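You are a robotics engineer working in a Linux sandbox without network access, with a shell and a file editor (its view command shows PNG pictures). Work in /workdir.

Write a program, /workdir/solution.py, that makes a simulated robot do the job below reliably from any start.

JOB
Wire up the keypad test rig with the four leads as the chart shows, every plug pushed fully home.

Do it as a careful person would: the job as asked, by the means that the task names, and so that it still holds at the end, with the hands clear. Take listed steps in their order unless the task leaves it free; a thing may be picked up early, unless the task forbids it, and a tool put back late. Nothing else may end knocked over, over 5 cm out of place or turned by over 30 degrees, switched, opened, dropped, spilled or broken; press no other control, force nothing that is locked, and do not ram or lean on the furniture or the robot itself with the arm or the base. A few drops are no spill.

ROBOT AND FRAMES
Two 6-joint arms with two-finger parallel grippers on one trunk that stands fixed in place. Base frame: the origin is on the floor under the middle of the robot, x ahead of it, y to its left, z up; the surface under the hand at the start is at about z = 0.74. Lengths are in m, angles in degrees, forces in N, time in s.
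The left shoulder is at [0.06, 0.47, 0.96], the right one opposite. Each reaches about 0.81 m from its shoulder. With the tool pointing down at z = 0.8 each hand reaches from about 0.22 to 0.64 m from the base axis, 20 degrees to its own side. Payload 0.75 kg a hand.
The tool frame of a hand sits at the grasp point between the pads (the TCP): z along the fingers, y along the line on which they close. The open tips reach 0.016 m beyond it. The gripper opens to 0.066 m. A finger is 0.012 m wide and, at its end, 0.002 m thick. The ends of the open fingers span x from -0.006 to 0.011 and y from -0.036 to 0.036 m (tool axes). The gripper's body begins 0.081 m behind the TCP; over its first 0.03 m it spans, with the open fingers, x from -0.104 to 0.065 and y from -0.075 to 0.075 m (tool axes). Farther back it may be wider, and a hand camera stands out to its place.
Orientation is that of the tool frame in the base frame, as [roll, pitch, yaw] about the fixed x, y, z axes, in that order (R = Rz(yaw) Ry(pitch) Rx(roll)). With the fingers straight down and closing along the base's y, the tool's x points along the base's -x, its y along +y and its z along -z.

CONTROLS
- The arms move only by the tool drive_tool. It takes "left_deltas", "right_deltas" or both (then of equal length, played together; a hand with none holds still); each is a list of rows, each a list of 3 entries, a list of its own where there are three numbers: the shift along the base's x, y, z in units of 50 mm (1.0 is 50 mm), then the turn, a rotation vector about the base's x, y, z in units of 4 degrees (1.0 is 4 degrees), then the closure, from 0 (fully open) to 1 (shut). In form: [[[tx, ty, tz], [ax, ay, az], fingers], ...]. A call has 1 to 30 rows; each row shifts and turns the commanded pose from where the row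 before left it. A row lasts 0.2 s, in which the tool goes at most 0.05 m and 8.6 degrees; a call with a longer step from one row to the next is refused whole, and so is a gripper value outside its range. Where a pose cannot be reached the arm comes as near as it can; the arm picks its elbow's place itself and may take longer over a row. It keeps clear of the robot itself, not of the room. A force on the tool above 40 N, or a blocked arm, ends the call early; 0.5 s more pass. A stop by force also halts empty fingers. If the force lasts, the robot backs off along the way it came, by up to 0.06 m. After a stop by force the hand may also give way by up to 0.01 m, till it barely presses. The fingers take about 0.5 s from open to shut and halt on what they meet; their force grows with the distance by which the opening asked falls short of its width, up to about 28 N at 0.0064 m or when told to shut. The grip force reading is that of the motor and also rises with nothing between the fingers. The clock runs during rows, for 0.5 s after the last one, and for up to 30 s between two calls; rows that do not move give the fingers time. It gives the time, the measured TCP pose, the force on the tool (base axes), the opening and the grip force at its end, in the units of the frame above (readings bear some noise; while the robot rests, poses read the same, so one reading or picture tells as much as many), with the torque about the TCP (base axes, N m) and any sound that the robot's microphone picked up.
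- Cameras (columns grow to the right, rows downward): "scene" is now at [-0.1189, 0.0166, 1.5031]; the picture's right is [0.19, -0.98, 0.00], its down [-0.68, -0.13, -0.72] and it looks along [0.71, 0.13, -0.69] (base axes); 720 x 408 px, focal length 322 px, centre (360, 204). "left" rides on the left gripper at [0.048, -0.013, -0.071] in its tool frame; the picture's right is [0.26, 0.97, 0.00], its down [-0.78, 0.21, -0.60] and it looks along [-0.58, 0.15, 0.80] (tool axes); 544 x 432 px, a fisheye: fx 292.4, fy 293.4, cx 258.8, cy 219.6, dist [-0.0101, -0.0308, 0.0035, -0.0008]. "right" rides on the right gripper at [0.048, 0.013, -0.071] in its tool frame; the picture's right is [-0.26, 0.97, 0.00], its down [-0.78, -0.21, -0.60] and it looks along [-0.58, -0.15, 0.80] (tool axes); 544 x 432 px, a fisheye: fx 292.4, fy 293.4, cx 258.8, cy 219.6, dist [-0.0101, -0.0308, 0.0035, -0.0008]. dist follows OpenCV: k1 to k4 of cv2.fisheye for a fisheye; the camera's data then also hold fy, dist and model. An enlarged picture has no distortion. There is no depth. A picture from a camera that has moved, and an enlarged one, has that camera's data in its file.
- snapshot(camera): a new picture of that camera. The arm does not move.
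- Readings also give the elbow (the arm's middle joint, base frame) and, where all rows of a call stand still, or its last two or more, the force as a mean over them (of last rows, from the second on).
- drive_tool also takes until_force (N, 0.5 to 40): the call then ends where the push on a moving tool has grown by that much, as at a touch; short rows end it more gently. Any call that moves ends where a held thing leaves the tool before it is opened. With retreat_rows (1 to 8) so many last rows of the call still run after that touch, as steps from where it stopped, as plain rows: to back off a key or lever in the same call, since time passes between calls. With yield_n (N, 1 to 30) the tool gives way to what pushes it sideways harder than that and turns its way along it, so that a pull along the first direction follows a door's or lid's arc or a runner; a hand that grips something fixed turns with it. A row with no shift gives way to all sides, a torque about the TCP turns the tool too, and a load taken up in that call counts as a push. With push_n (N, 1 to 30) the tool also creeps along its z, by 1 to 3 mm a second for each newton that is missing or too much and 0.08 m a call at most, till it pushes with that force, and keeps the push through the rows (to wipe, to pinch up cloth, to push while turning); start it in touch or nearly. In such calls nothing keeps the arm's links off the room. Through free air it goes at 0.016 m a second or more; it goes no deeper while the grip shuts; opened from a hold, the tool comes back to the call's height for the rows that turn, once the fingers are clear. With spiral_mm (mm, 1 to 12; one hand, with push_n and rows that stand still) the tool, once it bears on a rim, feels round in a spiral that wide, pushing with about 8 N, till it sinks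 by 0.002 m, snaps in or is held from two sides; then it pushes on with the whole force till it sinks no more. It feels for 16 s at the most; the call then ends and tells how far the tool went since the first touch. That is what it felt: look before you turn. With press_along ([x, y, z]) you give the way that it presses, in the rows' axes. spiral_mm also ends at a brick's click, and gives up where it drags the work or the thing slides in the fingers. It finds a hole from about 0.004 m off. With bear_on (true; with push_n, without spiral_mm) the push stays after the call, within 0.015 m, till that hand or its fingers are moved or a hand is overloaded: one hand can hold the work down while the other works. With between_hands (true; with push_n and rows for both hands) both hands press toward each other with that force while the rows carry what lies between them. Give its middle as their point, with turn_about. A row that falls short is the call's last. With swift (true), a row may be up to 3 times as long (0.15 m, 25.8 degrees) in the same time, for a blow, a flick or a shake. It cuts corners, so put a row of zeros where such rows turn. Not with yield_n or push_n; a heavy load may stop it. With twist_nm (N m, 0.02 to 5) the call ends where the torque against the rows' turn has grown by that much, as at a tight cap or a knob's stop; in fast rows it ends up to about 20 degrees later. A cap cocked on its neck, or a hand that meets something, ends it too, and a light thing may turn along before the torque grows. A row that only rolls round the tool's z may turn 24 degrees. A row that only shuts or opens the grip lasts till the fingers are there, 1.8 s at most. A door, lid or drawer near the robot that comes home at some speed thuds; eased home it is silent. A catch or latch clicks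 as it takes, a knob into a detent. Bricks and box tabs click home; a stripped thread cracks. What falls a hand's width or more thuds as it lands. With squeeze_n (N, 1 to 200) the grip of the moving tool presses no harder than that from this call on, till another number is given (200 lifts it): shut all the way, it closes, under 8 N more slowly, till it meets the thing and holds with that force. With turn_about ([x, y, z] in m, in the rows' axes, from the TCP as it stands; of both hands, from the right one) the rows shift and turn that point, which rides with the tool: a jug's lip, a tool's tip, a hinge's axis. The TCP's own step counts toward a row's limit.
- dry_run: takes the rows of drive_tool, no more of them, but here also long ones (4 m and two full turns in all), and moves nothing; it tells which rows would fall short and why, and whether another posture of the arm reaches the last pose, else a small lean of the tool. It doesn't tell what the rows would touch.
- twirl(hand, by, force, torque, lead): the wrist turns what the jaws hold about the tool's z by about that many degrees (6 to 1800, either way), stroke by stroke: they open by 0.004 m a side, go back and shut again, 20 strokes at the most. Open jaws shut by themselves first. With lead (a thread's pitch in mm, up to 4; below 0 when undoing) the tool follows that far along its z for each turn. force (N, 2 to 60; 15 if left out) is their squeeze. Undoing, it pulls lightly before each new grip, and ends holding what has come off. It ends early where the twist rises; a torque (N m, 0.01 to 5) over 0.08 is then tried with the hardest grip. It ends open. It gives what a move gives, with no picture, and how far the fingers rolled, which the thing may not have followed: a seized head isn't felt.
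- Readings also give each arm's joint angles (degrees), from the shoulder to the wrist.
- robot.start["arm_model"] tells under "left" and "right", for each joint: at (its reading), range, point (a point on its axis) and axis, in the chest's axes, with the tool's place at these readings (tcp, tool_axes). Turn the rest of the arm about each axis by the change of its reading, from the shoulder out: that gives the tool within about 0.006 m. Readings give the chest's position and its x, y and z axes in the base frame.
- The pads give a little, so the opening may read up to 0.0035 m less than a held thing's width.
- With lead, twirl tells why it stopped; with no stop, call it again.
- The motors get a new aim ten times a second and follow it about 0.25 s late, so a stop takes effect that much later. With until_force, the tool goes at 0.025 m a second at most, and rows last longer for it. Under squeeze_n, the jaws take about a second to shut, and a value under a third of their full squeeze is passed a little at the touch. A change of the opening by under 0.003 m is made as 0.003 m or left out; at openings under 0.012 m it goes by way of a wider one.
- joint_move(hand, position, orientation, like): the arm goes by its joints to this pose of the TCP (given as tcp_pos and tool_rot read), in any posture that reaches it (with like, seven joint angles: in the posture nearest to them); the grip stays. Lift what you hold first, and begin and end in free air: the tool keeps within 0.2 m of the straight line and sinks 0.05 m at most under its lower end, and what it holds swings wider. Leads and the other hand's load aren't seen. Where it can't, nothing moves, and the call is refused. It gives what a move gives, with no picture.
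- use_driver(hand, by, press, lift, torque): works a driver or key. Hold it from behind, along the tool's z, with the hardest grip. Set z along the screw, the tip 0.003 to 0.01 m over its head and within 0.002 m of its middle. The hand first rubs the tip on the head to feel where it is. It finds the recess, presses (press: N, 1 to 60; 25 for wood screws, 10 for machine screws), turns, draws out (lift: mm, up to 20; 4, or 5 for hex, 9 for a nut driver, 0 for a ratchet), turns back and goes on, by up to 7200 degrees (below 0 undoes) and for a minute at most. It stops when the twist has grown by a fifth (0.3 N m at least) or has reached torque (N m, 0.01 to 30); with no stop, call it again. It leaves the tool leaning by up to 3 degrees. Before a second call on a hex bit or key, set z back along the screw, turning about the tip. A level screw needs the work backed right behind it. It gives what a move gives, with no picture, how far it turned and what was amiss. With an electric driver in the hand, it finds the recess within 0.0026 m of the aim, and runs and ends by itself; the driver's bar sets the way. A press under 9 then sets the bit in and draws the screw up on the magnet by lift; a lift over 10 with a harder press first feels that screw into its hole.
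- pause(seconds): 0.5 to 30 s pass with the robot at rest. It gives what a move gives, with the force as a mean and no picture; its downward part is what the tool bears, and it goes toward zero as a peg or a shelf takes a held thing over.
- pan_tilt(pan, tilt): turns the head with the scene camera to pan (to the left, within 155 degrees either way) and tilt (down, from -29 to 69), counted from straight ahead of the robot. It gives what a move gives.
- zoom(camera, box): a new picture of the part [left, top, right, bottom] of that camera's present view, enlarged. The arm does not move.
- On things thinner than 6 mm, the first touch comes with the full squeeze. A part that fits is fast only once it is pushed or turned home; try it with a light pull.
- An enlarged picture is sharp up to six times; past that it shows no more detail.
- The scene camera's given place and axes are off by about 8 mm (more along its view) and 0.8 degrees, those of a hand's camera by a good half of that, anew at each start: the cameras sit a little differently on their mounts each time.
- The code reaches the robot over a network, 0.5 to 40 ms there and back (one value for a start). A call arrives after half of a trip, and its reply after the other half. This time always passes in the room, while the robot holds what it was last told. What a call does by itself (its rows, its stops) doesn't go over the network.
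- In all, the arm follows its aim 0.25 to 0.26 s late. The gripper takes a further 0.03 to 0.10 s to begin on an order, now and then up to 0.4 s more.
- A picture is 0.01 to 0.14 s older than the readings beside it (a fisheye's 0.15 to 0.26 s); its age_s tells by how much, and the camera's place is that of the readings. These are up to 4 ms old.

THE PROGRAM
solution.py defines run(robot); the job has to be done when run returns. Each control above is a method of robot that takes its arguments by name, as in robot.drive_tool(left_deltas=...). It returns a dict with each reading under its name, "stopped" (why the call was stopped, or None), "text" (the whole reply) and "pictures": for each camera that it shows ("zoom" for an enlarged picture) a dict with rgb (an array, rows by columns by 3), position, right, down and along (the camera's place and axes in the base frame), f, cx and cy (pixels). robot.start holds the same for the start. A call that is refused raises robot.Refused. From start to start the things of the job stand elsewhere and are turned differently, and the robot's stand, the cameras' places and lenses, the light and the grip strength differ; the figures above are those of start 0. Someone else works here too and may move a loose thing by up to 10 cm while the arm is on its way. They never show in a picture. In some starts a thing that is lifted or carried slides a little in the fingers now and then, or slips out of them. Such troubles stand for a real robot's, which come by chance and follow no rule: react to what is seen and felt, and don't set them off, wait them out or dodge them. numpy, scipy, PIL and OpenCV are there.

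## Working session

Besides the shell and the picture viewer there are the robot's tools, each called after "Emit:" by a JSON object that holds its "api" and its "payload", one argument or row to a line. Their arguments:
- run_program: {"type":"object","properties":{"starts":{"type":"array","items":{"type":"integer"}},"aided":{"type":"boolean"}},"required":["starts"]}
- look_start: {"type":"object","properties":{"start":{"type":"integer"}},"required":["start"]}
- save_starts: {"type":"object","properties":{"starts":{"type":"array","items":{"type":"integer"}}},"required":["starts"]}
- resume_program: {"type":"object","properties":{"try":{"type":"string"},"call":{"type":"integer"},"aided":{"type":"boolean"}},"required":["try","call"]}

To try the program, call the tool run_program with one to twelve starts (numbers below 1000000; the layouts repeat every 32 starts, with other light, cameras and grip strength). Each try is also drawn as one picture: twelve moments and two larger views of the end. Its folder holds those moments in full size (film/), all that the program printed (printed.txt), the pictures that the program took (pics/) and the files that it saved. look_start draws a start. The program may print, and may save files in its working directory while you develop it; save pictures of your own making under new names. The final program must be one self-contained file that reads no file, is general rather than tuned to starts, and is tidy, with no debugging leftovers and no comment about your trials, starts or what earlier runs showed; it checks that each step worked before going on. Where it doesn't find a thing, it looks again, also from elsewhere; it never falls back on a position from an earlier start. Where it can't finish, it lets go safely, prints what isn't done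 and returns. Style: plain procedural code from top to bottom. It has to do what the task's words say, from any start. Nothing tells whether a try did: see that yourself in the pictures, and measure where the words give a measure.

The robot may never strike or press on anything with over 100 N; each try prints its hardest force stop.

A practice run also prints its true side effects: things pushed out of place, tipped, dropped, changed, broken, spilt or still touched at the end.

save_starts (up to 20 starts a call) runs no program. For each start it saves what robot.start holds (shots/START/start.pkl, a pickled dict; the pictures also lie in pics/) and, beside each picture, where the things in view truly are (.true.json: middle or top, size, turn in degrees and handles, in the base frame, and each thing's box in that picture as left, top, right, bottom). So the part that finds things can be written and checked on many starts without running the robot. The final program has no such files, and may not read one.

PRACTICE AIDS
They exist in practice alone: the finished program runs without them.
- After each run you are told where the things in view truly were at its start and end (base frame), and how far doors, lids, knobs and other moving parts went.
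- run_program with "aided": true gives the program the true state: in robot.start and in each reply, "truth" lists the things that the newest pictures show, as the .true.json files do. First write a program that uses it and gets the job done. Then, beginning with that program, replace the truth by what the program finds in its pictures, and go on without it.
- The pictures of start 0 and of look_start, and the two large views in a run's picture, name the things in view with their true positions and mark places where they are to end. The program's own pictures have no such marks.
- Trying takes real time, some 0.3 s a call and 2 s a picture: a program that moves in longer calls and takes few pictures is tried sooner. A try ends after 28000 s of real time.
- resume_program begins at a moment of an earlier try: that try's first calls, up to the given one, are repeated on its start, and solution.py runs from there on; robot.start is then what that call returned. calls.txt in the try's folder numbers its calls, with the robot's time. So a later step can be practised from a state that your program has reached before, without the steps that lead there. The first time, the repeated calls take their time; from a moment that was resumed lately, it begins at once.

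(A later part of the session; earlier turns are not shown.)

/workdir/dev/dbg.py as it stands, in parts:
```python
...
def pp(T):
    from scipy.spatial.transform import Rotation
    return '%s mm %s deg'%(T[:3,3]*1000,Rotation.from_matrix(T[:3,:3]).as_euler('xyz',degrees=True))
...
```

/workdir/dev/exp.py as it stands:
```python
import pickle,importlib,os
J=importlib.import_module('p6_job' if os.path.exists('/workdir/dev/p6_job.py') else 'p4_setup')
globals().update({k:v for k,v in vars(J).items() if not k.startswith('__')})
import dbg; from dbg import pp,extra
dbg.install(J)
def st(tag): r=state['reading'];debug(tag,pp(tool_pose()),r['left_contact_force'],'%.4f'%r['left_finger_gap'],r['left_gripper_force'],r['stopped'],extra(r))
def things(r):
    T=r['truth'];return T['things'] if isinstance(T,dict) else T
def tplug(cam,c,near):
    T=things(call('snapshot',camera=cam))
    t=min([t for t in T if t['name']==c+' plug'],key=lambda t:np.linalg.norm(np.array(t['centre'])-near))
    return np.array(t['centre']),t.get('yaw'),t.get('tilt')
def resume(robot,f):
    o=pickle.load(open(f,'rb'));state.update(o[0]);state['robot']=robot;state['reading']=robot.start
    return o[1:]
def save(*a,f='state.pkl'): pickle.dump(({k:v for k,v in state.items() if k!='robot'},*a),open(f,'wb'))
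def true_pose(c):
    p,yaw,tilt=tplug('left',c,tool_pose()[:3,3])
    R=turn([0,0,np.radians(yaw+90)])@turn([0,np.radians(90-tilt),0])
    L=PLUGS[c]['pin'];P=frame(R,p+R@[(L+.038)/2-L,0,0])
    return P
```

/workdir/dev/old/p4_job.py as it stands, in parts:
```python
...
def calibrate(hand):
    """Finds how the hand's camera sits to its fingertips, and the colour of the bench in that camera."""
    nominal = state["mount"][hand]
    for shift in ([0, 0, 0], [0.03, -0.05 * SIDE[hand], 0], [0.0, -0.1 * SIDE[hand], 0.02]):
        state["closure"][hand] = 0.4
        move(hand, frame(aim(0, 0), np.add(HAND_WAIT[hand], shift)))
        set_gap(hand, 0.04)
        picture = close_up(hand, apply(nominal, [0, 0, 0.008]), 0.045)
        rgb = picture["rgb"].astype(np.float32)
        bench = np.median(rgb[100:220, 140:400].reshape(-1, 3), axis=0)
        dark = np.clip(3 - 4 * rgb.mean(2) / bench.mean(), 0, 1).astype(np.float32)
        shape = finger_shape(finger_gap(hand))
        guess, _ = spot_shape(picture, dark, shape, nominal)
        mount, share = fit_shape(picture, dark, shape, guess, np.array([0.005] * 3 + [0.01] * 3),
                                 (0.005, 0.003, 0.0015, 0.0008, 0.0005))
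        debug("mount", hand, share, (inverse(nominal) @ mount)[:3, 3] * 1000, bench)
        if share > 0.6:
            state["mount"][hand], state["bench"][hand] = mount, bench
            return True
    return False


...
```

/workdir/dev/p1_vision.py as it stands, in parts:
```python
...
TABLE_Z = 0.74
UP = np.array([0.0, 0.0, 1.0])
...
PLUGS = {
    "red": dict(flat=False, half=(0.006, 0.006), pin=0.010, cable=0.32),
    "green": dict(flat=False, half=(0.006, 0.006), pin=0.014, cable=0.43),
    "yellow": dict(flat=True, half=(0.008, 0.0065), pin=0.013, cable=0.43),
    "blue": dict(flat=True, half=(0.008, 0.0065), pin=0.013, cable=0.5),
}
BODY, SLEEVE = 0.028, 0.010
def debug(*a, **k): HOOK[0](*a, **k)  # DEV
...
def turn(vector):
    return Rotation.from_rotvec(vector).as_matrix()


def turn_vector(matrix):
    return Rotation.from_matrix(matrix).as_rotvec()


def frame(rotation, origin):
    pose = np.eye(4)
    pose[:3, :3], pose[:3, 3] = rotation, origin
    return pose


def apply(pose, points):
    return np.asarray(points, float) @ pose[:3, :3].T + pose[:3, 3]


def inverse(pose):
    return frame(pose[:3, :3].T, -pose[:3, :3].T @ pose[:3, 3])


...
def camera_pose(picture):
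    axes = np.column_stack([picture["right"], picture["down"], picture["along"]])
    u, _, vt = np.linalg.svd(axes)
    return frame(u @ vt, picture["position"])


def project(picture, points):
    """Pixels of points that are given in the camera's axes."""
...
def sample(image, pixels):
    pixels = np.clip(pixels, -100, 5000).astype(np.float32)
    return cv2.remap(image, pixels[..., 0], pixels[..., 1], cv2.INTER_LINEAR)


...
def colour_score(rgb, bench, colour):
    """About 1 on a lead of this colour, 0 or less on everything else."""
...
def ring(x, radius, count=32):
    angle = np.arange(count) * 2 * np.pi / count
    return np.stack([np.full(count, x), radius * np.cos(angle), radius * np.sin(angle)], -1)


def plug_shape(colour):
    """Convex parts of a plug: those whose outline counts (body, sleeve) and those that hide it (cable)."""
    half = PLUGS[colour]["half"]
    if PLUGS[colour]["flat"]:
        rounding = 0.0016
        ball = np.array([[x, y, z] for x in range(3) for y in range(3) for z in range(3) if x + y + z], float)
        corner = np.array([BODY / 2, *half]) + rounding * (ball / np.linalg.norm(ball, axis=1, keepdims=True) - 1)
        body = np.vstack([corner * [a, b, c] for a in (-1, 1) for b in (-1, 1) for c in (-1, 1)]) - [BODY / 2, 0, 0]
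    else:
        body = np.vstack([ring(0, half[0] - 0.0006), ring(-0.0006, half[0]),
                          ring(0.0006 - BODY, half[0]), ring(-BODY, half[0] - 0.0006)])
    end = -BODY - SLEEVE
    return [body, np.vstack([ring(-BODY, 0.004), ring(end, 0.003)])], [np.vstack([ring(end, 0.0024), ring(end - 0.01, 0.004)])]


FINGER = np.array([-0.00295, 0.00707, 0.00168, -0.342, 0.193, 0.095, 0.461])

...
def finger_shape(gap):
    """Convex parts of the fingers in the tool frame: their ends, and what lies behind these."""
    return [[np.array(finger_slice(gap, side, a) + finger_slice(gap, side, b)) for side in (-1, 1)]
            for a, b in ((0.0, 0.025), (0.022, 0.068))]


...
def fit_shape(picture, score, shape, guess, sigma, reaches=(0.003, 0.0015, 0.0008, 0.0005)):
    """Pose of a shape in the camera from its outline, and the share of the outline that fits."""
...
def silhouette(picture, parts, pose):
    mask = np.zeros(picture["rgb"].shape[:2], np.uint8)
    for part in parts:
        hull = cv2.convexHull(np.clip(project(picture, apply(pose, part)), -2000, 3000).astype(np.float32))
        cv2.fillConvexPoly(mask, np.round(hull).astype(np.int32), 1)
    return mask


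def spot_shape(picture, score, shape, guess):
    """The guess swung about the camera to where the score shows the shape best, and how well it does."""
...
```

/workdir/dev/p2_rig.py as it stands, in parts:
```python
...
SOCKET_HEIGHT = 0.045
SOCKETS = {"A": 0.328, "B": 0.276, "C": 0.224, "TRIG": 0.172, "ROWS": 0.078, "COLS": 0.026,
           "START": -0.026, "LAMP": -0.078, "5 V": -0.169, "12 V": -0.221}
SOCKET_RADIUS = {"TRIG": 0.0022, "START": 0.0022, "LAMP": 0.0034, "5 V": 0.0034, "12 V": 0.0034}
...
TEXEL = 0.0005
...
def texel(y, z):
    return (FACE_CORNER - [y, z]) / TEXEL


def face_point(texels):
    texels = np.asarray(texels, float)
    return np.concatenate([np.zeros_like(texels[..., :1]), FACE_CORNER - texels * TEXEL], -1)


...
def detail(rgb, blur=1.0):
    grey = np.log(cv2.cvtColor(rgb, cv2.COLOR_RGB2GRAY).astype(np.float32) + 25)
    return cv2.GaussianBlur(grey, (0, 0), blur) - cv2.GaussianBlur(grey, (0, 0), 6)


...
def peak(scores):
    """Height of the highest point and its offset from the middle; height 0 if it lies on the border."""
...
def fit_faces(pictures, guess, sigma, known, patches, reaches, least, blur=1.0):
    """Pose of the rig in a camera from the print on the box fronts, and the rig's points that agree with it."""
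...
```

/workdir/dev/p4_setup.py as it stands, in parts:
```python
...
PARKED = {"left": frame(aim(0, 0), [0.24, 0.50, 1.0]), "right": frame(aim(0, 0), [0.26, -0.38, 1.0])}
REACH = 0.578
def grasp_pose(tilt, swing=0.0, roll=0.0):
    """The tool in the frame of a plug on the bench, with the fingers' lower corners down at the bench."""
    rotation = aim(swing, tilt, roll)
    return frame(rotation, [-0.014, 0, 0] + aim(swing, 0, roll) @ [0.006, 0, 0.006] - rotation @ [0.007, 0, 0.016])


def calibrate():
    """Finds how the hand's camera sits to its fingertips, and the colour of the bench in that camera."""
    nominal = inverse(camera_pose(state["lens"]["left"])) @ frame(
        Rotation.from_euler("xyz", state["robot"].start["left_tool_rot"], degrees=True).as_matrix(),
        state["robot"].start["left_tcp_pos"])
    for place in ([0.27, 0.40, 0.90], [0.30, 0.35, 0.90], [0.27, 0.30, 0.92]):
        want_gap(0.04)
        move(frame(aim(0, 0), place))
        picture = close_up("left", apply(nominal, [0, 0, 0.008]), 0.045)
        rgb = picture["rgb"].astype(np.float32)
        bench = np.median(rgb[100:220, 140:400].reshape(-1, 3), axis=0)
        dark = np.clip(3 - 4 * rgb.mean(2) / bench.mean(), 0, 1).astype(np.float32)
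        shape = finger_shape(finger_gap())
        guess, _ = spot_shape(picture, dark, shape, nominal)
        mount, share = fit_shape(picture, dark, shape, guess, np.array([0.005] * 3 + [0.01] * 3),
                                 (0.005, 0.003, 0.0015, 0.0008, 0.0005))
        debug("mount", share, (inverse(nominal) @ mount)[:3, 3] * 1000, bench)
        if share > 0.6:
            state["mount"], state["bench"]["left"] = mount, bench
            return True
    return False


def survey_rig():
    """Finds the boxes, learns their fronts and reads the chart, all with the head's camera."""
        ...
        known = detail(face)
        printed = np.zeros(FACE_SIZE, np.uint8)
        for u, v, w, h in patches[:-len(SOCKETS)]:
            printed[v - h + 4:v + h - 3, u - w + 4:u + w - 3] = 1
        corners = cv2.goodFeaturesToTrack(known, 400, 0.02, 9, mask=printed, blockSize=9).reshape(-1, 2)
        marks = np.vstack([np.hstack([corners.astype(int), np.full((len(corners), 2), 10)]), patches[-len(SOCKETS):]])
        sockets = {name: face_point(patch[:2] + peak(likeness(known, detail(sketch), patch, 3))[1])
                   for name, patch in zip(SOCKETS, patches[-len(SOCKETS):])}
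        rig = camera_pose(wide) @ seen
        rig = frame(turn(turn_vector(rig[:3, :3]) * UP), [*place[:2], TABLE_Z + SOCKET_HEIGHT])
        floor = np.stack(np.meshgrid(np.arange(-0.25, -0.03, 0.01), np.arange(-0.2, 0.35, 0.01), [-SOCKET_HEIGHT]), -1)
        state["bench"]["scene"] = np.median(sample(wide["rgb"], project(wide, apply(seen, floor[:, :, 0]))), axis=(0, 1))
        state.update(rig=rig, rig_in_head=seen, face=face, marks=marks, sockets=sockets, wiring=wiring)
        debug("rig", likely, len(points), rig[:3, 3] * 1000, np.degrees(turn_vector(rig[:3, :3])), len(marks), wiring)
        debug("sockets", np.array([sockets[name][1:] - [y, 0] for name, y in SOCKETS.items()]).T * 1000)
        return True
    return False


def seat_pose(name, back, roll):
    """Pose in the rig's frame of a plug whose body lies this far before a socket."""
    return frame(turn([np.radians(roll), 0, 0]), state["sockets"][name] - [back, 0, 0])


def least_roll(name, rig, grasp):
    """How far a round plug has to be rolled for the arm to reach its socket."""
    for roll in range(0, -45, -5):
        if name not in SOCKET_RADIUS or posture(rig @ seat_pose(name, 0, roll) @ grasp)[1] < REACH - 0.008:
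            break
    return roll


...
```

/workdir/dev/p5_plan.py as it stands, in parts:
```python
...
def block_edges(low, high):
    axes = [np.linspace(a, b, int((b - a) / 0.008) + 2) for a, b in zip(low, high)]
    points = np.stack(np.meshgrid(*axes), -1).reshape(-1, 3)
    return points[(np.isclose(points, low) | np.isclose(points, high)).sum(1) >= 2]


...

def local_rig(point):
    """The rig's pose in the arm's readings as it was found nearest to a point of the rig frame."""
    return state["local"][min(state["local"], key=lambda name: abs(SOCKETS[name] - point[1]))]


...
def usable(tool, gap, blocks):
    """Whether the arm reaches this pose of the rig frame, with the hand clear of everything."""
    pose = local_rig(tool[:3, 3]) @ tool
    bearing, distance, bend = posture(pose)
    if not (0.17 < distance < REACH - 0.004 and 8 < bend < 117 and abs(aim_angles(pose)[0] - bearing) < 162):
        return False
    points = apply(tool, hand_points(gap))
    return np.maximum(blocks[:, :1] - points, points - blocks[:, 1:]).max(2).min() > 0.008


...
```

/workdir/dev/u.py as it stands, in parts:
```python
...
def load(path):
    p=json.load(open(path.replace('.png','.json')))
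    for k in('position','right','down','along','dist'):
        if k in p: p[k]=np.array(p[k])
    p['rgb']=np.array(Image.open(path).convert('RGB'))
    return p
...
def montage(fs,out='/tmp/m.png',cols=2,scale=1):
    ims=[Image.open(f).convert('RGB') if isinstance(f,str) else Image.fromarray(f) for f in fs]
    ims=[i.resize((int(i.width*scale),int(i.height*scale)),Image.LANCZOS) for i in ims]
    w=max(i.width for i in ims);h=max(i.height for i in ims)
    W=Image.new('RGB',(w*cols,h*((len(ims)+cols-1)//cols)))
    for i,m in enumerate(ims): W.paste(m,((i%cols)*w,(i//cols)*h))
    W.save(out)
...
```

```bash
cd /workdir/dev; mkdir -p old2; cp p*.py dbg.py exp.py old2/; python - <<'E'
s=open('p1_vision.py').read()
old=s[s.index('        body = np.vstack([ring(0, half[0] - 0.0006)'):s.index('FINGER = ')]
new='''        body = np.vstack([ring(0, half[0] - 0.0002), ring(-0.0002, half[0]),
                          ring(0.0005 - BODY, half[0]), ring(-BODY, half[0] - 0.0005)])
    end = -BODY - SLEEVE
    return [body, np.vstack([ring(-BODY, 0.00385), ring(end, 0.003)])], [np.vstack([ring(end, 0.0024), ring(end - 0.01, 0.004)])]


'''
s=s.replace(old,new);open('p1_vision.py','w').write(s)
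E
cat > p3_motion.py <<'E'
from p2b_bench import *

OPEN_GAP = 0.066
FINGERS_DOWN = np.diag([-1.0, 1.0, -1.0])
JOINTS = [0, 1, 3, 4, 5, 6]
STIFFNESS = np.array([115, 210, 300, 50, 50, 40])  # N m / rad
SHOULDER = np.array([0.06, 0.47, 0.96])
ARM_LENGTH = 0.606
WRIST = np.array([0.0, 0.0, -0.2])  # in the tool frame
AHEAD = np.array([1.0, 0.0, 0.0])
state = {}


def call(control, **arguments):
    reply = getattr(state["robot"], control)(**arguments)
    state["calls"] = state.get("calls", 0) + 1  # DEV
    if "truth" in reply and reply.get("pictures"): state["truth"] = reply["truth"]  # DEV
    if "left_tcp_pos" in reply:
        state["reading"] = reply
    return reply


def read_pose(hand="left"):
    reading = state["reading"]
    return frame(Rotation.from_euler("xyz", reading[hand + "_tool_rot"], degrees=True).as_matrix(),
                 reading[hand + "_tcp_pos"])


def as_read(pose, bias):
    """What the arm reads when the tool is at a pose of the rig frame; bias holds the turn and the shift between them."""
    return frame(bias[:3, :3] @ pose[:3, :3], pose[:3, 3] + bias[:3, 3])


def tool_pose():
    """The tool in the rig frame."""
    pose, bias = read_pose(), state["bias"]
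    return frame(bias[:3, :3].T @ pose[:3, :3], pose[:3, 3] - bias[:3, 3])


def learn_bias(pose):
    """Sets the bias from the pose in the rig frame at which the tool is seen to be."""
    read = read_pose()
    state["bias"] = frame(read[:3, :3] @ pose[:3, :3].T, read[:3, 3] - pose[:3, 3])


def hand_camera():
    return tool_pose() @ inverse(state["mount"])


def tool_force(): return np.array(state["reading"]["left_contact_force"])  # DEV
def finger_gap():
    return state["reading"]["left_finger_gap"]


def jacobian():
    """Shift (m) and turn (rad) of the tool for a rad of each joint."""
    model, angles = state["robot"].start["arm_model"]["left"], state["reading"]["left_joint angles"]
    link, axes, points = frame(np.eye(3), state["reading"]["chest position"]), [], []
    for joint in JOINTS:
        axis, point = np.array(model["axis"][joint]), np.array(model["point"][joint])
        axes.append(link[:3, :3] @ axis)
        points.append(apply(link, point))
        swing = turn(axis * np.radians(angles[joint] - model["at"][joint]))
        link = link @ frame(swing, point - swing @ point)
    return np.vstack([np.cross(axes, apply(link, model["tcp"]) - points).T, np.transpose(axes)])


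def wind_up(load):
    """How far the command has to lie beyond the tool for the soft joints to put this force and torque on it."""
    matrix = jacobian()
    return matrix @ (matrix.T @ load / STIFFNESS)


def difference(start, goal):
    return np.r_[goal[:3, 3] - start[:3, 3], turn_vector(goal[:3, :3] @ start[:3, :3].T)]


def shifted(pose, shift):
    return frame(pose[:3, :3], pose[:3, 3] + shift)


def aim(heading, tilt, roll=0.0):
    """Tool axes with the fingers tilted toward a heading and closing across it (degrees)."""
    return Rotation.from_euler("ZXY", [heading, roll, -tilt], degrees=True).as_matrix() @ FINGERS_DOWN


def aim_angles(pose, around=0.0):
    """Heading, tilt and roll of the tool, with the heading within half a turn of a given one."""
    heading, roll, tilt = Rotation.from_matrix(pose[:3, :3] @ FINGERS_DOWN).as_euler("ZXY", degrees=True)
    return np.array([(heading - around + 180) % 360 - 180 + around, -tilt, roll])


def posture(pose):
    """Bearing and distance of the wrist from the shoulder, and how far the tool bends down from the forearm."""
    x, y, z = offset = apply(pose, WRIST) - SHOULDER
    radius, distance = np.hypot(x, y), np.linalg.norm(offset)
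    forearm = np.arccos(min(1.0, distance / ARM_LENGTH)) - np.arctan2(z, radius)
    tool = np.arctan2(-pose[2, 2], pose[:2, 2] @ offset[:2] / radius)
    return np.degrees(np.arctan2(y, x)), distance, np.degrees(tool - forearm)


def path(start, goal, pace):
    """Poses up to the goal, at most pace metres apart; the tilt gives way where the wrist would stretch and flip."""
    first, last = (aim_angles(pose, posture(pose)[0]) for pose in (start, goal))
    count = int(max(np.linalg.norm(goal[:3, 3] - start[:3, 3]) / pace, np.abs(last - first).sum() / 6)) + 1
    poses = []
    for share in np.arange(1, count + 1) / count:
        angles, place = first + share * (last - first), start[:3, 3] + share * (goal[:3, 3] - start[:3, 3])
        while angles[1] > 0 and posture(frame(aim(*angles), place))[2] < 5:
            angles[1] -= 1
        poses.append(frame(aim(*angles), place))
    return poses


def drive(steps, hand="left", **options):
    """Plays steps (shift in m, turn in rad) with the hand's present closure."""
    rows = []
    for step in np.array(steps, float):
        parts = int(max(np.linalg.norm(step[:3]) / 0.045, np.degrees(np.linalg.norm(step[3:])) / 8)) + 1
        rows += [[(step[:3] / parts / 0.05).tolist(), (np.degrees(step[3:]) / parts / 4).tolist(), state["closure"]]] * parts
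    for first in range(0, len(rows), 30):
        reply = call("drive_tool", **{hand + "_deltas": rows[first:first + 30]}, **options)
        if reply["stopped"]:
            debug("STOP", reply["stopped"][:90])
            break
    return reply


def rest(rows):
    return [np.zeros(6)] * rows


def travel(*goals, pace=0.025, hand="left"):
    """Moves the hand through poses of the base frame, reckoned from its reading; tells whether nothing stopped it."""
    poses = [read_pose(hand)]
    for goal in goals:
        poses += path(poses[-1], goal, pace)
    return not drive(list(map(difference, poses, poses[1:])) + rest(1), hand)["stopped"]


def move(*goals, pace=0.025):
    """The same for poses of the rig frame."""
    return travel(*(as_read(goal, state["bias"]) for goal in goals), pace=pace)


def relax():
    """Takes the command back to where the tool no longer presses on anything."""
    for _ in range(5):
        force = np.array(state["reading"]["left_contact_force"])
        if np.linalg.norm(force) > 7:
            drive([wind_up(np.r_[0.15 * force, 0, 0, 0])] * 3 + rest(1))


def want_gap(gap):
    state["closure"] = float(np.clip(1 - gap / OPEN_GAP, 0, 1))


def set_gap(gap):
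    want_gap(gap)
    drive(rest(3))


def close_up(camera, point, half):
    """An enlarged picture that shows half metres around a point given in the camera's axes."""
    lens = state["lens"][camera]
    size = np.array(lens["rgb"].shape[1::-1])
    extent = lens["f"] * half / np.linalg.norm(point) * (size / size[1] if camera == "scene" else np.ones(2))
    extent = np.minimum(extent * max(1.0, size[0] / 12 / extent[0]), size / 2)
    middle = np.clip(project(lens, point), extent, size - extent)
    return call("zoom", camera=camera, box=np.r_[middle - extent, middle + extent].round(1).tolist())["pictures"]["zoom"]
E
python - <<'E'
s=open('p4_setup.py').read()
s=s.replace('''    nominal = inverse(camera_pose(state["lens"]["left"])) @ frame(
        Rotation.from_euler("xyz", state["robot"].start["left_tool_rot"], degrees=True).as_matrix(),
        state["robot"].start["left_tcp_pos"])
''','''    nominal = state["mount"]
''').replace("        move(frame(aim(0, 0), place))","        travel(frame(aim(0, 0), place))")
s=s.replace('''        rig = camera_pose(wide) @ seen
        rig = frame(turn(turn_vector(rig[:3, :3]) * UP), [*place[:2], TABLE_Z + SOCKET_HEIGHT])
''','')
s=s.replace('state.update(rig=rig, rig_in_head=seen,','state.update(bias=frame(np.eye(3), place), rig_in_head=seen,').replace('rig[:3, 3] * 1000, np.degrees(turn_vector(rig[:3, :3])), len(marks)','place * 1000, len(marks)')
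s=s[:s.index('def least_roll')]+'''def least_roll(name, bias, grasp):
    """How far a round plug has to be rolled for the arm to reach its socket."""
    for roll in range(0, -45, -5):
        if name not in SOCKET_RADIUS or posture(as_read(seat_pose(name, 0, roll) @ grasp, bias))[1] < REACH - 0.008:
            break
    return roll


def best_tilt(name, bias):
    """The tilt of the fingers for a socket: less where the wrist would come near to being stretched."""
    return 26 if posture(as_read(seat_pose(name, 0.04, 0) @ grasp_pose(26), bias))[2] > 10 else 20


def register_sockets():
    """Looks at each socket with the empty hand, to learn the bias of the arm's readings just there."""
    known = detail(state["face"])
    want_gap(OPEN_GAP)
    state["tilt"] = {name: best_tilt(name, state["bias"]) for name in SOCKETS}
    names = [name for name in SOCKETS if any(name in ends for ends in state["wiring"].values())]
    for name in names:
        grasp = grasp_pose(state["tilt"][name])
        for back, up, reaches in ((0.075, 0.025, (60, 16, 5)), (0.035, 0.0, (24, 8, 4))):
            roll = least_roll(name, state["bias"], grasp)
            move(shifted(seat_pose(name, back, roll) @ grasp, UP * up))
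            guess = inverse(hand_camera())
            picture = close_up("left", apply(guess, state["sockets"][name] + [0, 0, 0.015]), 0.09)
            pose, points = fit_faces([picture], guess, np.array([0.05] * 3 + [0.012] * 3), known, state["marks"],
                                     reaches, 0.7)
            if len(points) >= 8:
                learn_bias(inverse(pose) @ state["mount"])
            debug("reg", name, roll, len(points), pp(state["bias"]), state["reading"]["left_joint angles"][4:6], show=(picture, points, pose))
        state["local"][name] = state["bias"]
    move(shifted(tool_pose(), [-0.06, 0, 0.12]))


def begin(robot):
    state.clear()
    state.update(robot=robot, reading=robot.start, closure=0.0, lens=dict(robot.start["pictures"]), bench={}, local={},
                 seated={}, failures={})
    state["mount"] = inverse(camera_pose(state["lens"]["left"])) @ read_pose()
    travel(PARKED["right"], hand="right")
    if not calibrate():
        return False
    travel(PARKED["left"])
    return survey_rig()
'''
open('p4_setup.py','w').write(s)
s=open('p5_plan.py').read()
s=s.replace('''def local_rig(point):
    """The rig's pose in the arm's readings as it was found nearest to a point of the rig frame."""''','''def local_bias(point):
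    """The bias of the arm's readings as it was found nearest to a point of the rig frame."""''').replace('local_rig','local_bias')
s=s.replace("pose = local_bias(tool[:3, 3]) @ tool","pose = as_read(tool, local_bias(tool[:3, 3]))").replace("abs(aim_angles(pose)[0] - bearing)","abs(aim_angles(pose, bearing)[0] - bearing)")
open('p5_plan.py','w').write(s)
E
cat > p6_plug.py <<'E'
from p5_plan import *

TRAVEL_Z = 0.115
CARRY_HEIGHT = 0.075


def finger_cover(gap):
    """Convex parts, in the tool's frame, that take in the fingers and all beside them."""
    return [np.vstack([part, part + [0.002, 0.05 * np.sign(part[0, 1]), 0]]) for parts in finger_shape(gap) for part in parts]


def see_plug(colour, guess, half, sigma, search=True):
    """Looks at a plug with the hand's camera; gives its pose in the rig frame, how well it fits, and the picture."""
    camera = hand_camera()
    guess = inverse(camera) @ guess
    picture = close_up("left", apply(guess, [-0.012, 0, 0]), half)
    score = colour_score(picture["rgb"], state["bench"]["left"], colour)
    shown, hiding = plug_shape(colour)
    if search:
        guess, _ = spot_shape(picture, score, (shown, hiding), guess)
    hiding += [apply(inverse(guess) @ state["mount"], part) for part in finger_cover(finger_gap() - 0.001)]
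    pose, share = fit_shape(picture, score, (shown, hiding), guess, np.array(sigma))
    debug("plug", colour, share, show=(picture, colour, pose))
    return camera @ pose, share, picture


def holds(colour):
    width = 2 * PLUGS[colour]["half"][0]
    return width - 0.0032 < finger_gap() < width + 0.0015


def see_held(colour, held, search=False):
    """The pose in the tool's frame of the plug between the fingers (None if it isn't seen), and the picture."""
    if not holds(colour):
        return None, None
    twist = 0.03 if PLUGS[colour]["flat"] else 0.001
    seen, share, picture = see_plug(colour, tool_pose() @ held, 0.04, [twist, 0.08, 0.03, 0.004, 0.002, 0.004], search)
    held = inverse(tool_pose()) @ seen
    debug("  held", pp(grasp_pose(26) @ held))
    return (held if share > 0.5 else None), picture


def slopes(rgb):
    """Directions of the edges in a picture, much the same however strong the edges are."""
    grey = cv2.GaussianBlur(np.log(cv2.cvtColor(rgb, cv2.COLOR_RGB2GRAY).astype(np.float32) + 25), (0, 0), 0.8)
    slope = np.stack(np.gradient(grey), -1)
    return slope / np.sqrt((slope ** 2).sum(2, keepdims=True) + 0.04 ** 2)


def match_socket(picture, name, colour, held, reach):
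    """Matches what shows of a socket and its label between the fingers; gives the likeness and how far off it is."""
    half = PLUGS[colour]["half"]
    pin = block_edges([0, -half[0], -half[1]], [PLUGS[colour]["pin"], half[0], half[1]])
    pin = pin * [1, 0.8, 0.65] if PLUGS[colour]["flat"] else pin * [1, 0.5, 0.5]
    plug = [apply(held, part) for part in plug_shape(colour)[0] + [pin]]
    hidden = silhouette(picture, finger_cover(finger_gap() - 0.001) + plug, state["mount"])
    u, v = np.round(texel(*state["sockets"][name][1:])).astype(int)
    rows, columns = np.mgrid[v - 70:v + 22, u - 50:u + 50]
    pixels = project(picture, apply(inverse(hand_camera()), face_point(np.stack([columns, rows], -1))))
    shown = cv2.erode(sample(1 - hidden, pixels), np.ones((5, 5))).astype(np.float32)
    seen = slopes(sample(cv2.GaussianBlur(picture["rgb"], (0, 0), 1.8), pixels)) * shown[..., None]
    known = slopes(state["face"][v - 70 - reach:v + 22 + reach, u - 50 - reach:u + 50 + reach])
    energy = cv2.matchTemplate((known ** 2).sum(2), shown, cv2.TM_CCORR) + 20
    likely, shift = peak(cv2.matchTemplate(known, seen, cv2.TM_CCORR) / np.sqrt(energy * ((seen ** 2).sum() + 20)))
    debug("  socket", likely, shift * TEXEL * 1000, keep=(picture, state["bias"], name, colour, held, hand_camera(), finger_gap()))
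    return likely, np.r_[0, shift * TEXEL]
E
cat > /tmp/a.py <<'E'
import sys;sys.path.insert(0,'/workdir/dev')
import glob,pickle
from p6_plug import *
from u import montage
np.set_printoptions(precision=1,suppress=True,linewidth=200,formatter={'float':lambda x:'%5.1f'%x})
run='/workdir/runs/028_start0'
state.update(pickle.load(open(run+'/s017.pkl','rb'))[0]);state['bias']=np.eye(4)
ims=[]
for n in (40,42,45,47,53,55,27,89):
    (picture,rig,name,colour,held,camera,gap),true=pickle.load(open(run+'/k%03d.pkl'%n,'rb'))
    T=inverse(rig)@camera@state['mount']
    state['reading']=dict(left_tcp_pos=T[:3,3],left_tool_rot=Rotation.from_matrix(T[:3,:3]).as_euler('xyz',degrees=True),left_finger_gap=gap)
    lk,sh=match_socket(picture,name,colour,held,20);print(n,'%.2f'%lk,sh*1000)
    u, v = np.round(texel(*state["sockets"][name][1:])).astype(int)
    rows, columns = np.mgrid[v - 70:v + 22, u - 50:u + 50]
    pixels = project(picture, apply(inverse(hand_camera()), face_point(np.stack([columns, rows], -1))))
    im=sample(picture['rgb'],pixels);hid=sample(silhouette(picture,finger_cover(gap-.001),state['mount']),pixels)
    im[hid>0,2]=120
    ims+=[im,state['face'][v-70:v+22,u-50:u+50]]
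montage(ims,cols=4,scale=2.4)
E
python /tmp/a.py
```

```text
40 0.15 [  0.0  -2.5  -5.1]
42 0.37 [  0.0   1.6   0.3]
45 0.40 [  0.0   3.4  -0.9]
47 0.42 [  0.0   3.9  -1.7]
53 0.26 [  0.0   1.5  -2.5]
55 0.16 [  0.0   2.0  -3.3]
27 0.83 [  0.0   0.2  -0.5]
89 0.77 [  0.0   0.9  -0.1]
```

View /tmp/m.png

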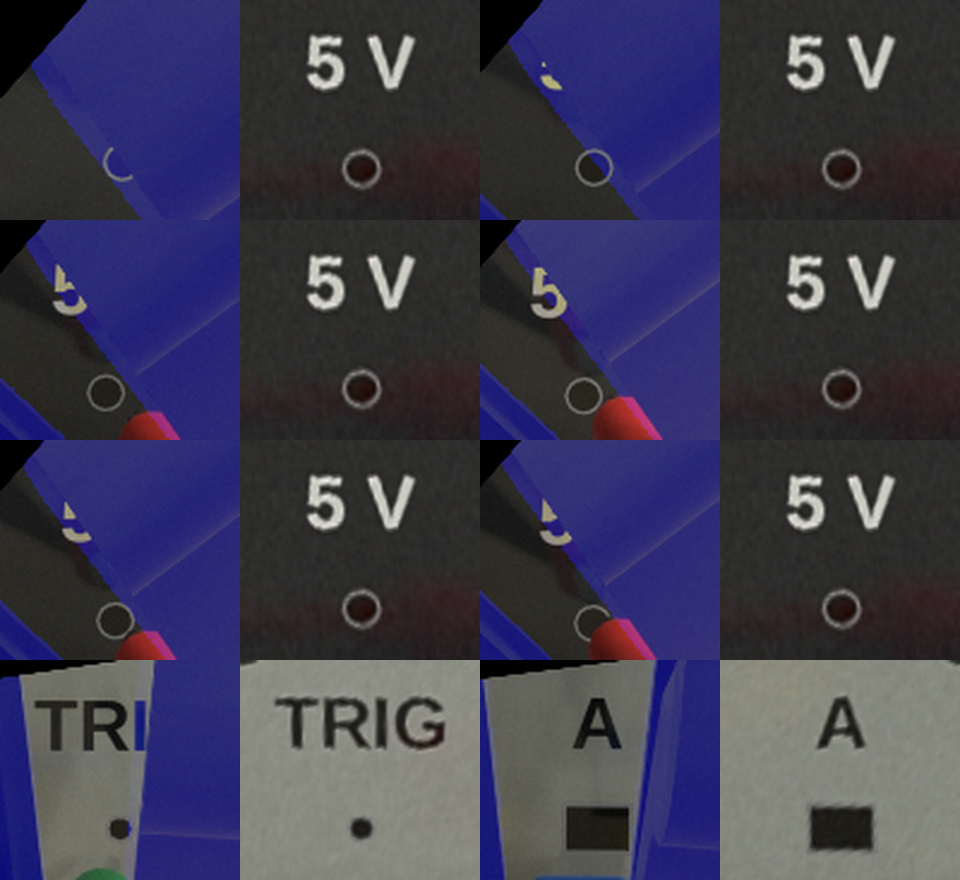

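```bash
cd /workdir/dev; ls -la; wc -l p*.py; cat p1_vision.py
```

```text
total 140
drwxr-xr-x 5 agent agent  4096 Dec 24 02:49 .
drwxr-xr-x 7 agent agent  4096 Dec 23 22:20 ..
drwxr-xr-x 2 agent agent  4096 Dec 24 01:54 __pycache__
-rw-r--r-- 1 agent agent  2937 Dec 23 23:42 ba0.py
-rw-r--r-- 1 agent agent  2628 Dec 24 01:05 dbg.py
-rw-r--r-- 1 agent agent   807 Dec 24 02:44 ev.py
-rw-r--r-- 1 agent agent  1168 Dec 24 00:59 exp.py
-rw-r--r-- 1 agent agent  2182 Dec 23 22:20 kin.py
-rw-r--r-- 1 agent agent  2204 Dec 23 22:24 lib.py
drwxr-xr-x 2 agent agent  4096 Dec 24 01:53 old
drwxr-xr-x 2 agent agent  4096 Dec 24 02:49 old2
-rw-r--r-- 1 agent agent  9875 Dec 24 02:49 p1_vision.py
-rw-r--r-- 1 agent agent  9773 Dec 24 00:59 p2_rig.py
-rw-r--r-- 1 agent agent  3494 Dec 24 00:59 p2b_bench.py
-rw-r--r-- 1 agent agent  6763 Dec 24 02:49 p3_motion.py
-rw-r--r-- 1 agent agent  6344 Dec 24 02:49 p4_setup.py
-rw-r--r-- 1 agent agent  7794 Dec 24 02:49 p5_plan.py
-rw-r--r-- 1 agent agent 17031 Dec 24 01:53 p6_job.py
-rw-r--r-- 1 agent agent  3509 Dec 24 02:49 p6_plug.py
-rw-r--r-- 1 agent agent  3283 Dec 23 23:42 reg0.py
-rw-r--r-- 1 agent agent  2067 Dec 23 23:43 reg1.py
-rw-r--r-- 1 agent agent   615 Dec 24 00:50 t.py
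-rw-r--r-- 1 agent agent  1644 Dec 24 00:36 u.py
-rw-r--r-- 1 agent agent   667 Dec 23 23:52 viz.py
  221 p1_vision.py
  180 p2_rig.py
   72 p2b_bench.py
  170 p3_motion.py
  121 p4_setup.py
  145 p5_plan.py
  339 p6_job.py
   66 p6_plug.py
 1314 total
import functools
import itertools

import cv2
import numpy as np
from scipy.optimize import least_squares
from scipy.spatial.transform import Rotation
from scipy.stats import theilslopes

TABLE_Z = 0.74
UP = np.array([0.0, 0.0, 1.0])
# Log chroma (red-green, blue-yellow) of each lead against the bench top.
HUES = {"red": (0.78, -0.34), "yellow": (0.11, -0.95), "green": (-0.56, 0.04), "blue": (-0.52, 0.96)}
# Plug frame: origin in the front of the body, x toward the tip, y across, z up.
PLUGS = {
    "red": dict(flat=False, half=(0.006, 0.006), pin=0.010, cable=0.32),
    "green": dict(flat=False, half=(0.006, 0.006), pin=0.014, cable=0.43),
    "yellow": dict(flat=True, half=(0.008, 0.0065), pin=0.013, cable=0.43),
    "blue": dict(flat=True, half=(0.008, 0.0065), pin=0.013, cable=0.5),
}
BODY, SLEEVE = 0.028, 0.010


def debug(*a, **k): HOOK[0](*a, **k)  # DEV
from dbg import pp, extra  # DEV
HOOK = [lambda *a, **k: None]  # DEV


def turn(vector):
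    return Rotation.from_rotvec(vector).as_matrix()


def turn_vector(matrix):
    return Rotation.from_matrix(matrix).as_rotvec()


def frame(rotation, origin):
    pose = np.eye(4)
    pose[:3, :3], pose[:3, 3] = rotation, origin
    return pose


def apply(pose, points):
    return np.asarray(points, float) @ pose[:3, :3].T + pose[:3, 3]


def inverse(pose):
    return frame(pose[:3, :3].T, -pose[:3, :3].T @ pose[:3, 3])


def nudged(pose, step):
    """The pose turned by step[:3] and shifted by step[3:] in its own axes."""
    return pose @ frame(turn(step[:3]), step[3:])


def camera_pose(picture):
    axes = np.column_stack([picture["right"], picture["down"], picture["along"]])
    u, _, vt = np.linalg.svd(axes)
    return frame(u @ vt, picture["position"])


def project(picture, points):
    """Pixels of points that are given in the camera's axes."""
    points = np.asarray(points, float)
    x, y, z = points[..., 0], points[..., 1], points[..., 2]
    if picture.get("model") == "fisheye":
        side = np.maximum(np.hypot(x, y), 1e-9)
        angle = np.arctan2(side, z)
        scale = angle * np.polyval([*picture["dist"][::-1], 1.0], np.minimum(angle, 1.3) ** 2) / side
    else:
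        scale = 1.0 / np.maximum(z, 1e-4)
    return np.stack([picture["cx"] - 0.5 + picture["f"] * x * scale,
                     picture["cy"] - 0.5 + picture.get("fy", picture["f"]) * y * scale], -1)


def sample(image, pixels):
    pixels = np.clip(pixels, -100, 5000).astype(np.float32)
    return cv2.remap(image, pixels[..., 0], pixels[..., 1], cv2.INTER_LINEAR)


def chroma(rgb, bench):
    level = np.log((np.asarray(rgb, np.float32) + 8) / (np.float32(bench) + 8))
    return np.stack([level[..., 0] - level[..., 1], level[..., 2] - (level[..., 0] + level[..., 1]) / 2], -1)


def colour_score(rgb, bench, colour):
    """About 1 on a lead of this colour, 0 or less on everything else."""
    hue = np.float32(HUES[colour])
    seen = chroma(rgb, bench)
    along = seen @ hue / (hue @ hue)
    across = np.abs(seen @ np.float32([hue[1], -hue[0]])) / (hue @ hue)
    return np.clip(along - 1.5 * np.maximum(across - 0.15 * np.maximum(along, 0) - 0.08, 0), 0, 1)


def pixel_ray(picture, u, v):
    """Direction of a pixel of an undistorted picture, in the camera's axes."""
    ray = np.array([(u + 0.5 - picture["cx"]) / picture["f"], (v + 0.5 - picture["cy"]) / picture["f"], 1.0])
    return ray / np.linalg.norm(ray)


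def ring(x, radius, count=32):
    angle = np.arange(count) * 2 * np.pi / count
    return np.stack([np.full(count, x), radius * np.cos(angle), radius * np.sin(angle)], -1)


def plug_shape(colour):
    """Convex parts of a plug: those whose outline counts (body, sleeve) and those that hide it (cable)."""
    half = PLUGS[colour]["half"]
    if PLUGS[colour]["flat"]:
        rounding = 0.0016
        ball = np.array([[x, y, z] for x in range(3) for y in range(3) for z in range(3) if x + y + z], float)
        corner = np.array([BODY / 2, *half]) + rounding * (ball / np.linalg.norm(ball, axis=1, keepdims=True) - 1)
        body = np.vstack([corner * [a, b, c] for a in (-1, 1) for b in (-1, 1) for c in (-1, 1)]) - [BODY / 2, 0, 0]
    else:
        body = np.vstack([ring(0, half[0] - 0.0002), ring(-0.0002, half[0]),
                          ring(0.0005 - BODY, half[0]), ring(-BODY, half[0] - 0.0005)])
    end = -BODY - SLEEVE
    return [body, np.vstack([ring(-BODY, 0.00385), ring(end, 0.003)])], [np.vstack([ring(end, 0.0024), ring(end - 0.01, 0.004)])]


FINGER = np.array([-0.00295, 0.00707, 0.00168, -0.342, 0.193, 0.095, 0.461])


def finger_slice(gap, side, back):
    front, rear, thick, to_front, to_rear, to_inner, to_outer = FINGER
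    return [[x, side * (gap / 2 + y), 0.016 - back] for x in (front + to_front * back, rear + to_rear * back)
            for y in (to_inner * back, thick + to_outer * back)]


def finger_shape(gap):
    """Convex parts of the fingers in the tool frame: their ends, and what lies behind these."""
    return [[np.array(finger_slice(gap, side, a) + finger_slice(gap, side, b)) for side in (-1, 1)]
            for a, b in ((0.0, 0.025), (0.022, 0.068))]


def outline(picture, shape, pose, spacing):
    """Points of a shape that lie on its outline in the picture, and the outward normals there."""
    parts = shape[0] + shape[1]
    pixels = [project(picture, apply(pose, part)).astype(np.float32) for part in parts]
    hulls = [cv2.convexHull(p, returnPoints=False).ravel() for p in pixels]
    points, normals = [], []
    for k in range(len(shape[0])):
        corners, flat = parts[k][hulls[k]], pixels[k][hulls[k]]
        edges = np.roll(flat, -1, 0) - flat
        lengths = np.linalg.norm(edges, axis=1) + 1e-6
        ends = np.cumsum(lengths)
        for s in np.arange(0, min(ends[-1], 600 * spacing), spacing):
            i = np.searchsorted(ends, s)
            share = 1 - (ends[i] - s) / lengths[i]
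            at = tuple(float(v) for v in flat[i] + share * edges[i])
            if all(cv2.pointPolygonTest(pixels[j][hulls[j]], at, True) < -spacing / 2
                   for j in range(len(parts)) if j != k):
                points.append(corners[i] + share * (corners[(i + 1) % len(corners)] - corners[i]))
                normals.append(np.array([edges[i][1], -edges[i][0]]) / lengths[i])
    return np.reshape(points, (-1, 3)), np.reshape(normals, (-1, 2))


def find_edges(rgb, score, pixels, normals, reach):
    """Along each normal, where the score drops; and whether it does so clearly."""
    steps = np.arange(-reach - 4, reach + 5)
    lines = pixels[:, None] + steps[None, :, None] * normals[:, None]
    drop = cv2.filter2D(sample(score, lines), -1, np.float32([[1, 1, 1, 1, 0, -1, -1, -1, -1]]) / 4)
    best = (drop[:, 4:-4] * (1 - 0.3 * np.abs(steps[4:-4]) / reach)).argmax(1) + 4
    change = np.linalg.norm(np.gradient(sample(rgb, lines), axis=1), axis=2)
    weight = change ** 3 * (np.abs(np.arange(len(steps)) - best[:, None]) <= 3) + 1e-9
    found = pixels + ((weight * steps).sum(1) / weight.sum(1))[:, None] * normals
    inside = (found > 4).all(1) & (found < np.array(rgb.shape[1::-1]) - 5).all(1)
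    return found, (drop[np.arange(len(pixels)), best] > 0.25) & inside


def fit_shape(picture, score, shape, guess, sigma, reaches=(0.003, 0.0015, 0.0008, 0.0005)):
    """Pose of a shape in the camera from its outline, and the share of the outline that fits."""
    rgb = cv2.GaussianBlur(picture["rgb"].astype(np.float32), (0, 0), 0.8)
    score = cv2.GaussianBlur(score, (0, 0), 0.8)
    step, share = np.zeros(6), 0.0
    per_metre = picture["f"] / np.linalg.norm(guess[:3, 3])
    for reach in reaches:
        pose = nudged(guess, step)
        points, normals = outline(picture, shape, pose, max(2.0, 0.0005 * per_metre))
        if len(points) < 12:
            return guess, 0.0
        found, clear = find_edges(rgb, score, project(picture, apply(pose, points)), normals,
                                  max(2, int(reach * per_metre)))
        if clear.sum() < 10:
            return guess, 0.0

        def miss(trial):
            return ((project(picture, apply(nudged(guess, trial), points)) - found) * normals).sum(1)[clear] / per_metre

        soft = max(reach / 4, 0.00012)

        def costs(trial):
            misses = miss(trial) / soft
            return np.r_[np.sign(misses) * np.sqrt(np.log1p(misses ** 2)) * soft / 0.0003, trial / sigma]

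        step = least_squares(costs, step, x_scale=[0.05] * 3 + [0.001] * 3).x
        share = (np.abs(miss(step)) < max(0.0004, 1.2 / per_metre)).sum() / len(points)
    return nudged(guess, step), share


def silhouette(picture, parts, pose):
    mask = np.zeros(picture["rgb"].shape[:2], np.uint8)
    for part in parts:
        hull = cv2.convexHull(np.clip(project(picture, apply(pose, part)), -2000, 3000).astype(np.float32))
        cv2.fillConvexPoly(mask, np.round(hull).astype(np.int32), 1)
    return mask


def spot_shape(picture, score, shape, guess):
    """The guess swung about the camera to where the score shows the shape best, and how well it does."""
    filled, hidden = [silhouette(picture, parts, guess)[::2, ::2] for parts in shape]
    if filled.sum() < 20:
        return guess, 0.0
    margin = max(2, int(0.0015 * picture["f"] / np.linalg.norm(guess[:3, 3])))
    around = cv2.dilate(filled, cv2.getStructuringElement(cv2.MORPH_ELLIPSE, (2 * margin + 1,) * 2)) > (filled | hidden)
    x, y, w, h = cv2.boundingRect(filled | around)
    kernel = (filled / filled.sum() - 0.7 * around / around.sum())[y:y + h, x:x + w].astype(np.float32)
    match = cv2.filter2D(np.clip(score[::2, ::2] / 0.6, 0, 1), -1, kernel, borderType=cv2.BORDER_CONSTANT)
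    _, best, _, at = cv2.minMaxLoc(match)
    swing = np.cross(pixel_ray(picture, 2 * (x + w // 2), 2 * (y + h // 2)), pixel_ray(picture, 2 * at[0], 2 * at[1]))
    return frame(guess[:3, :3], turn(swing) @ guess[:3, 3]), best
```

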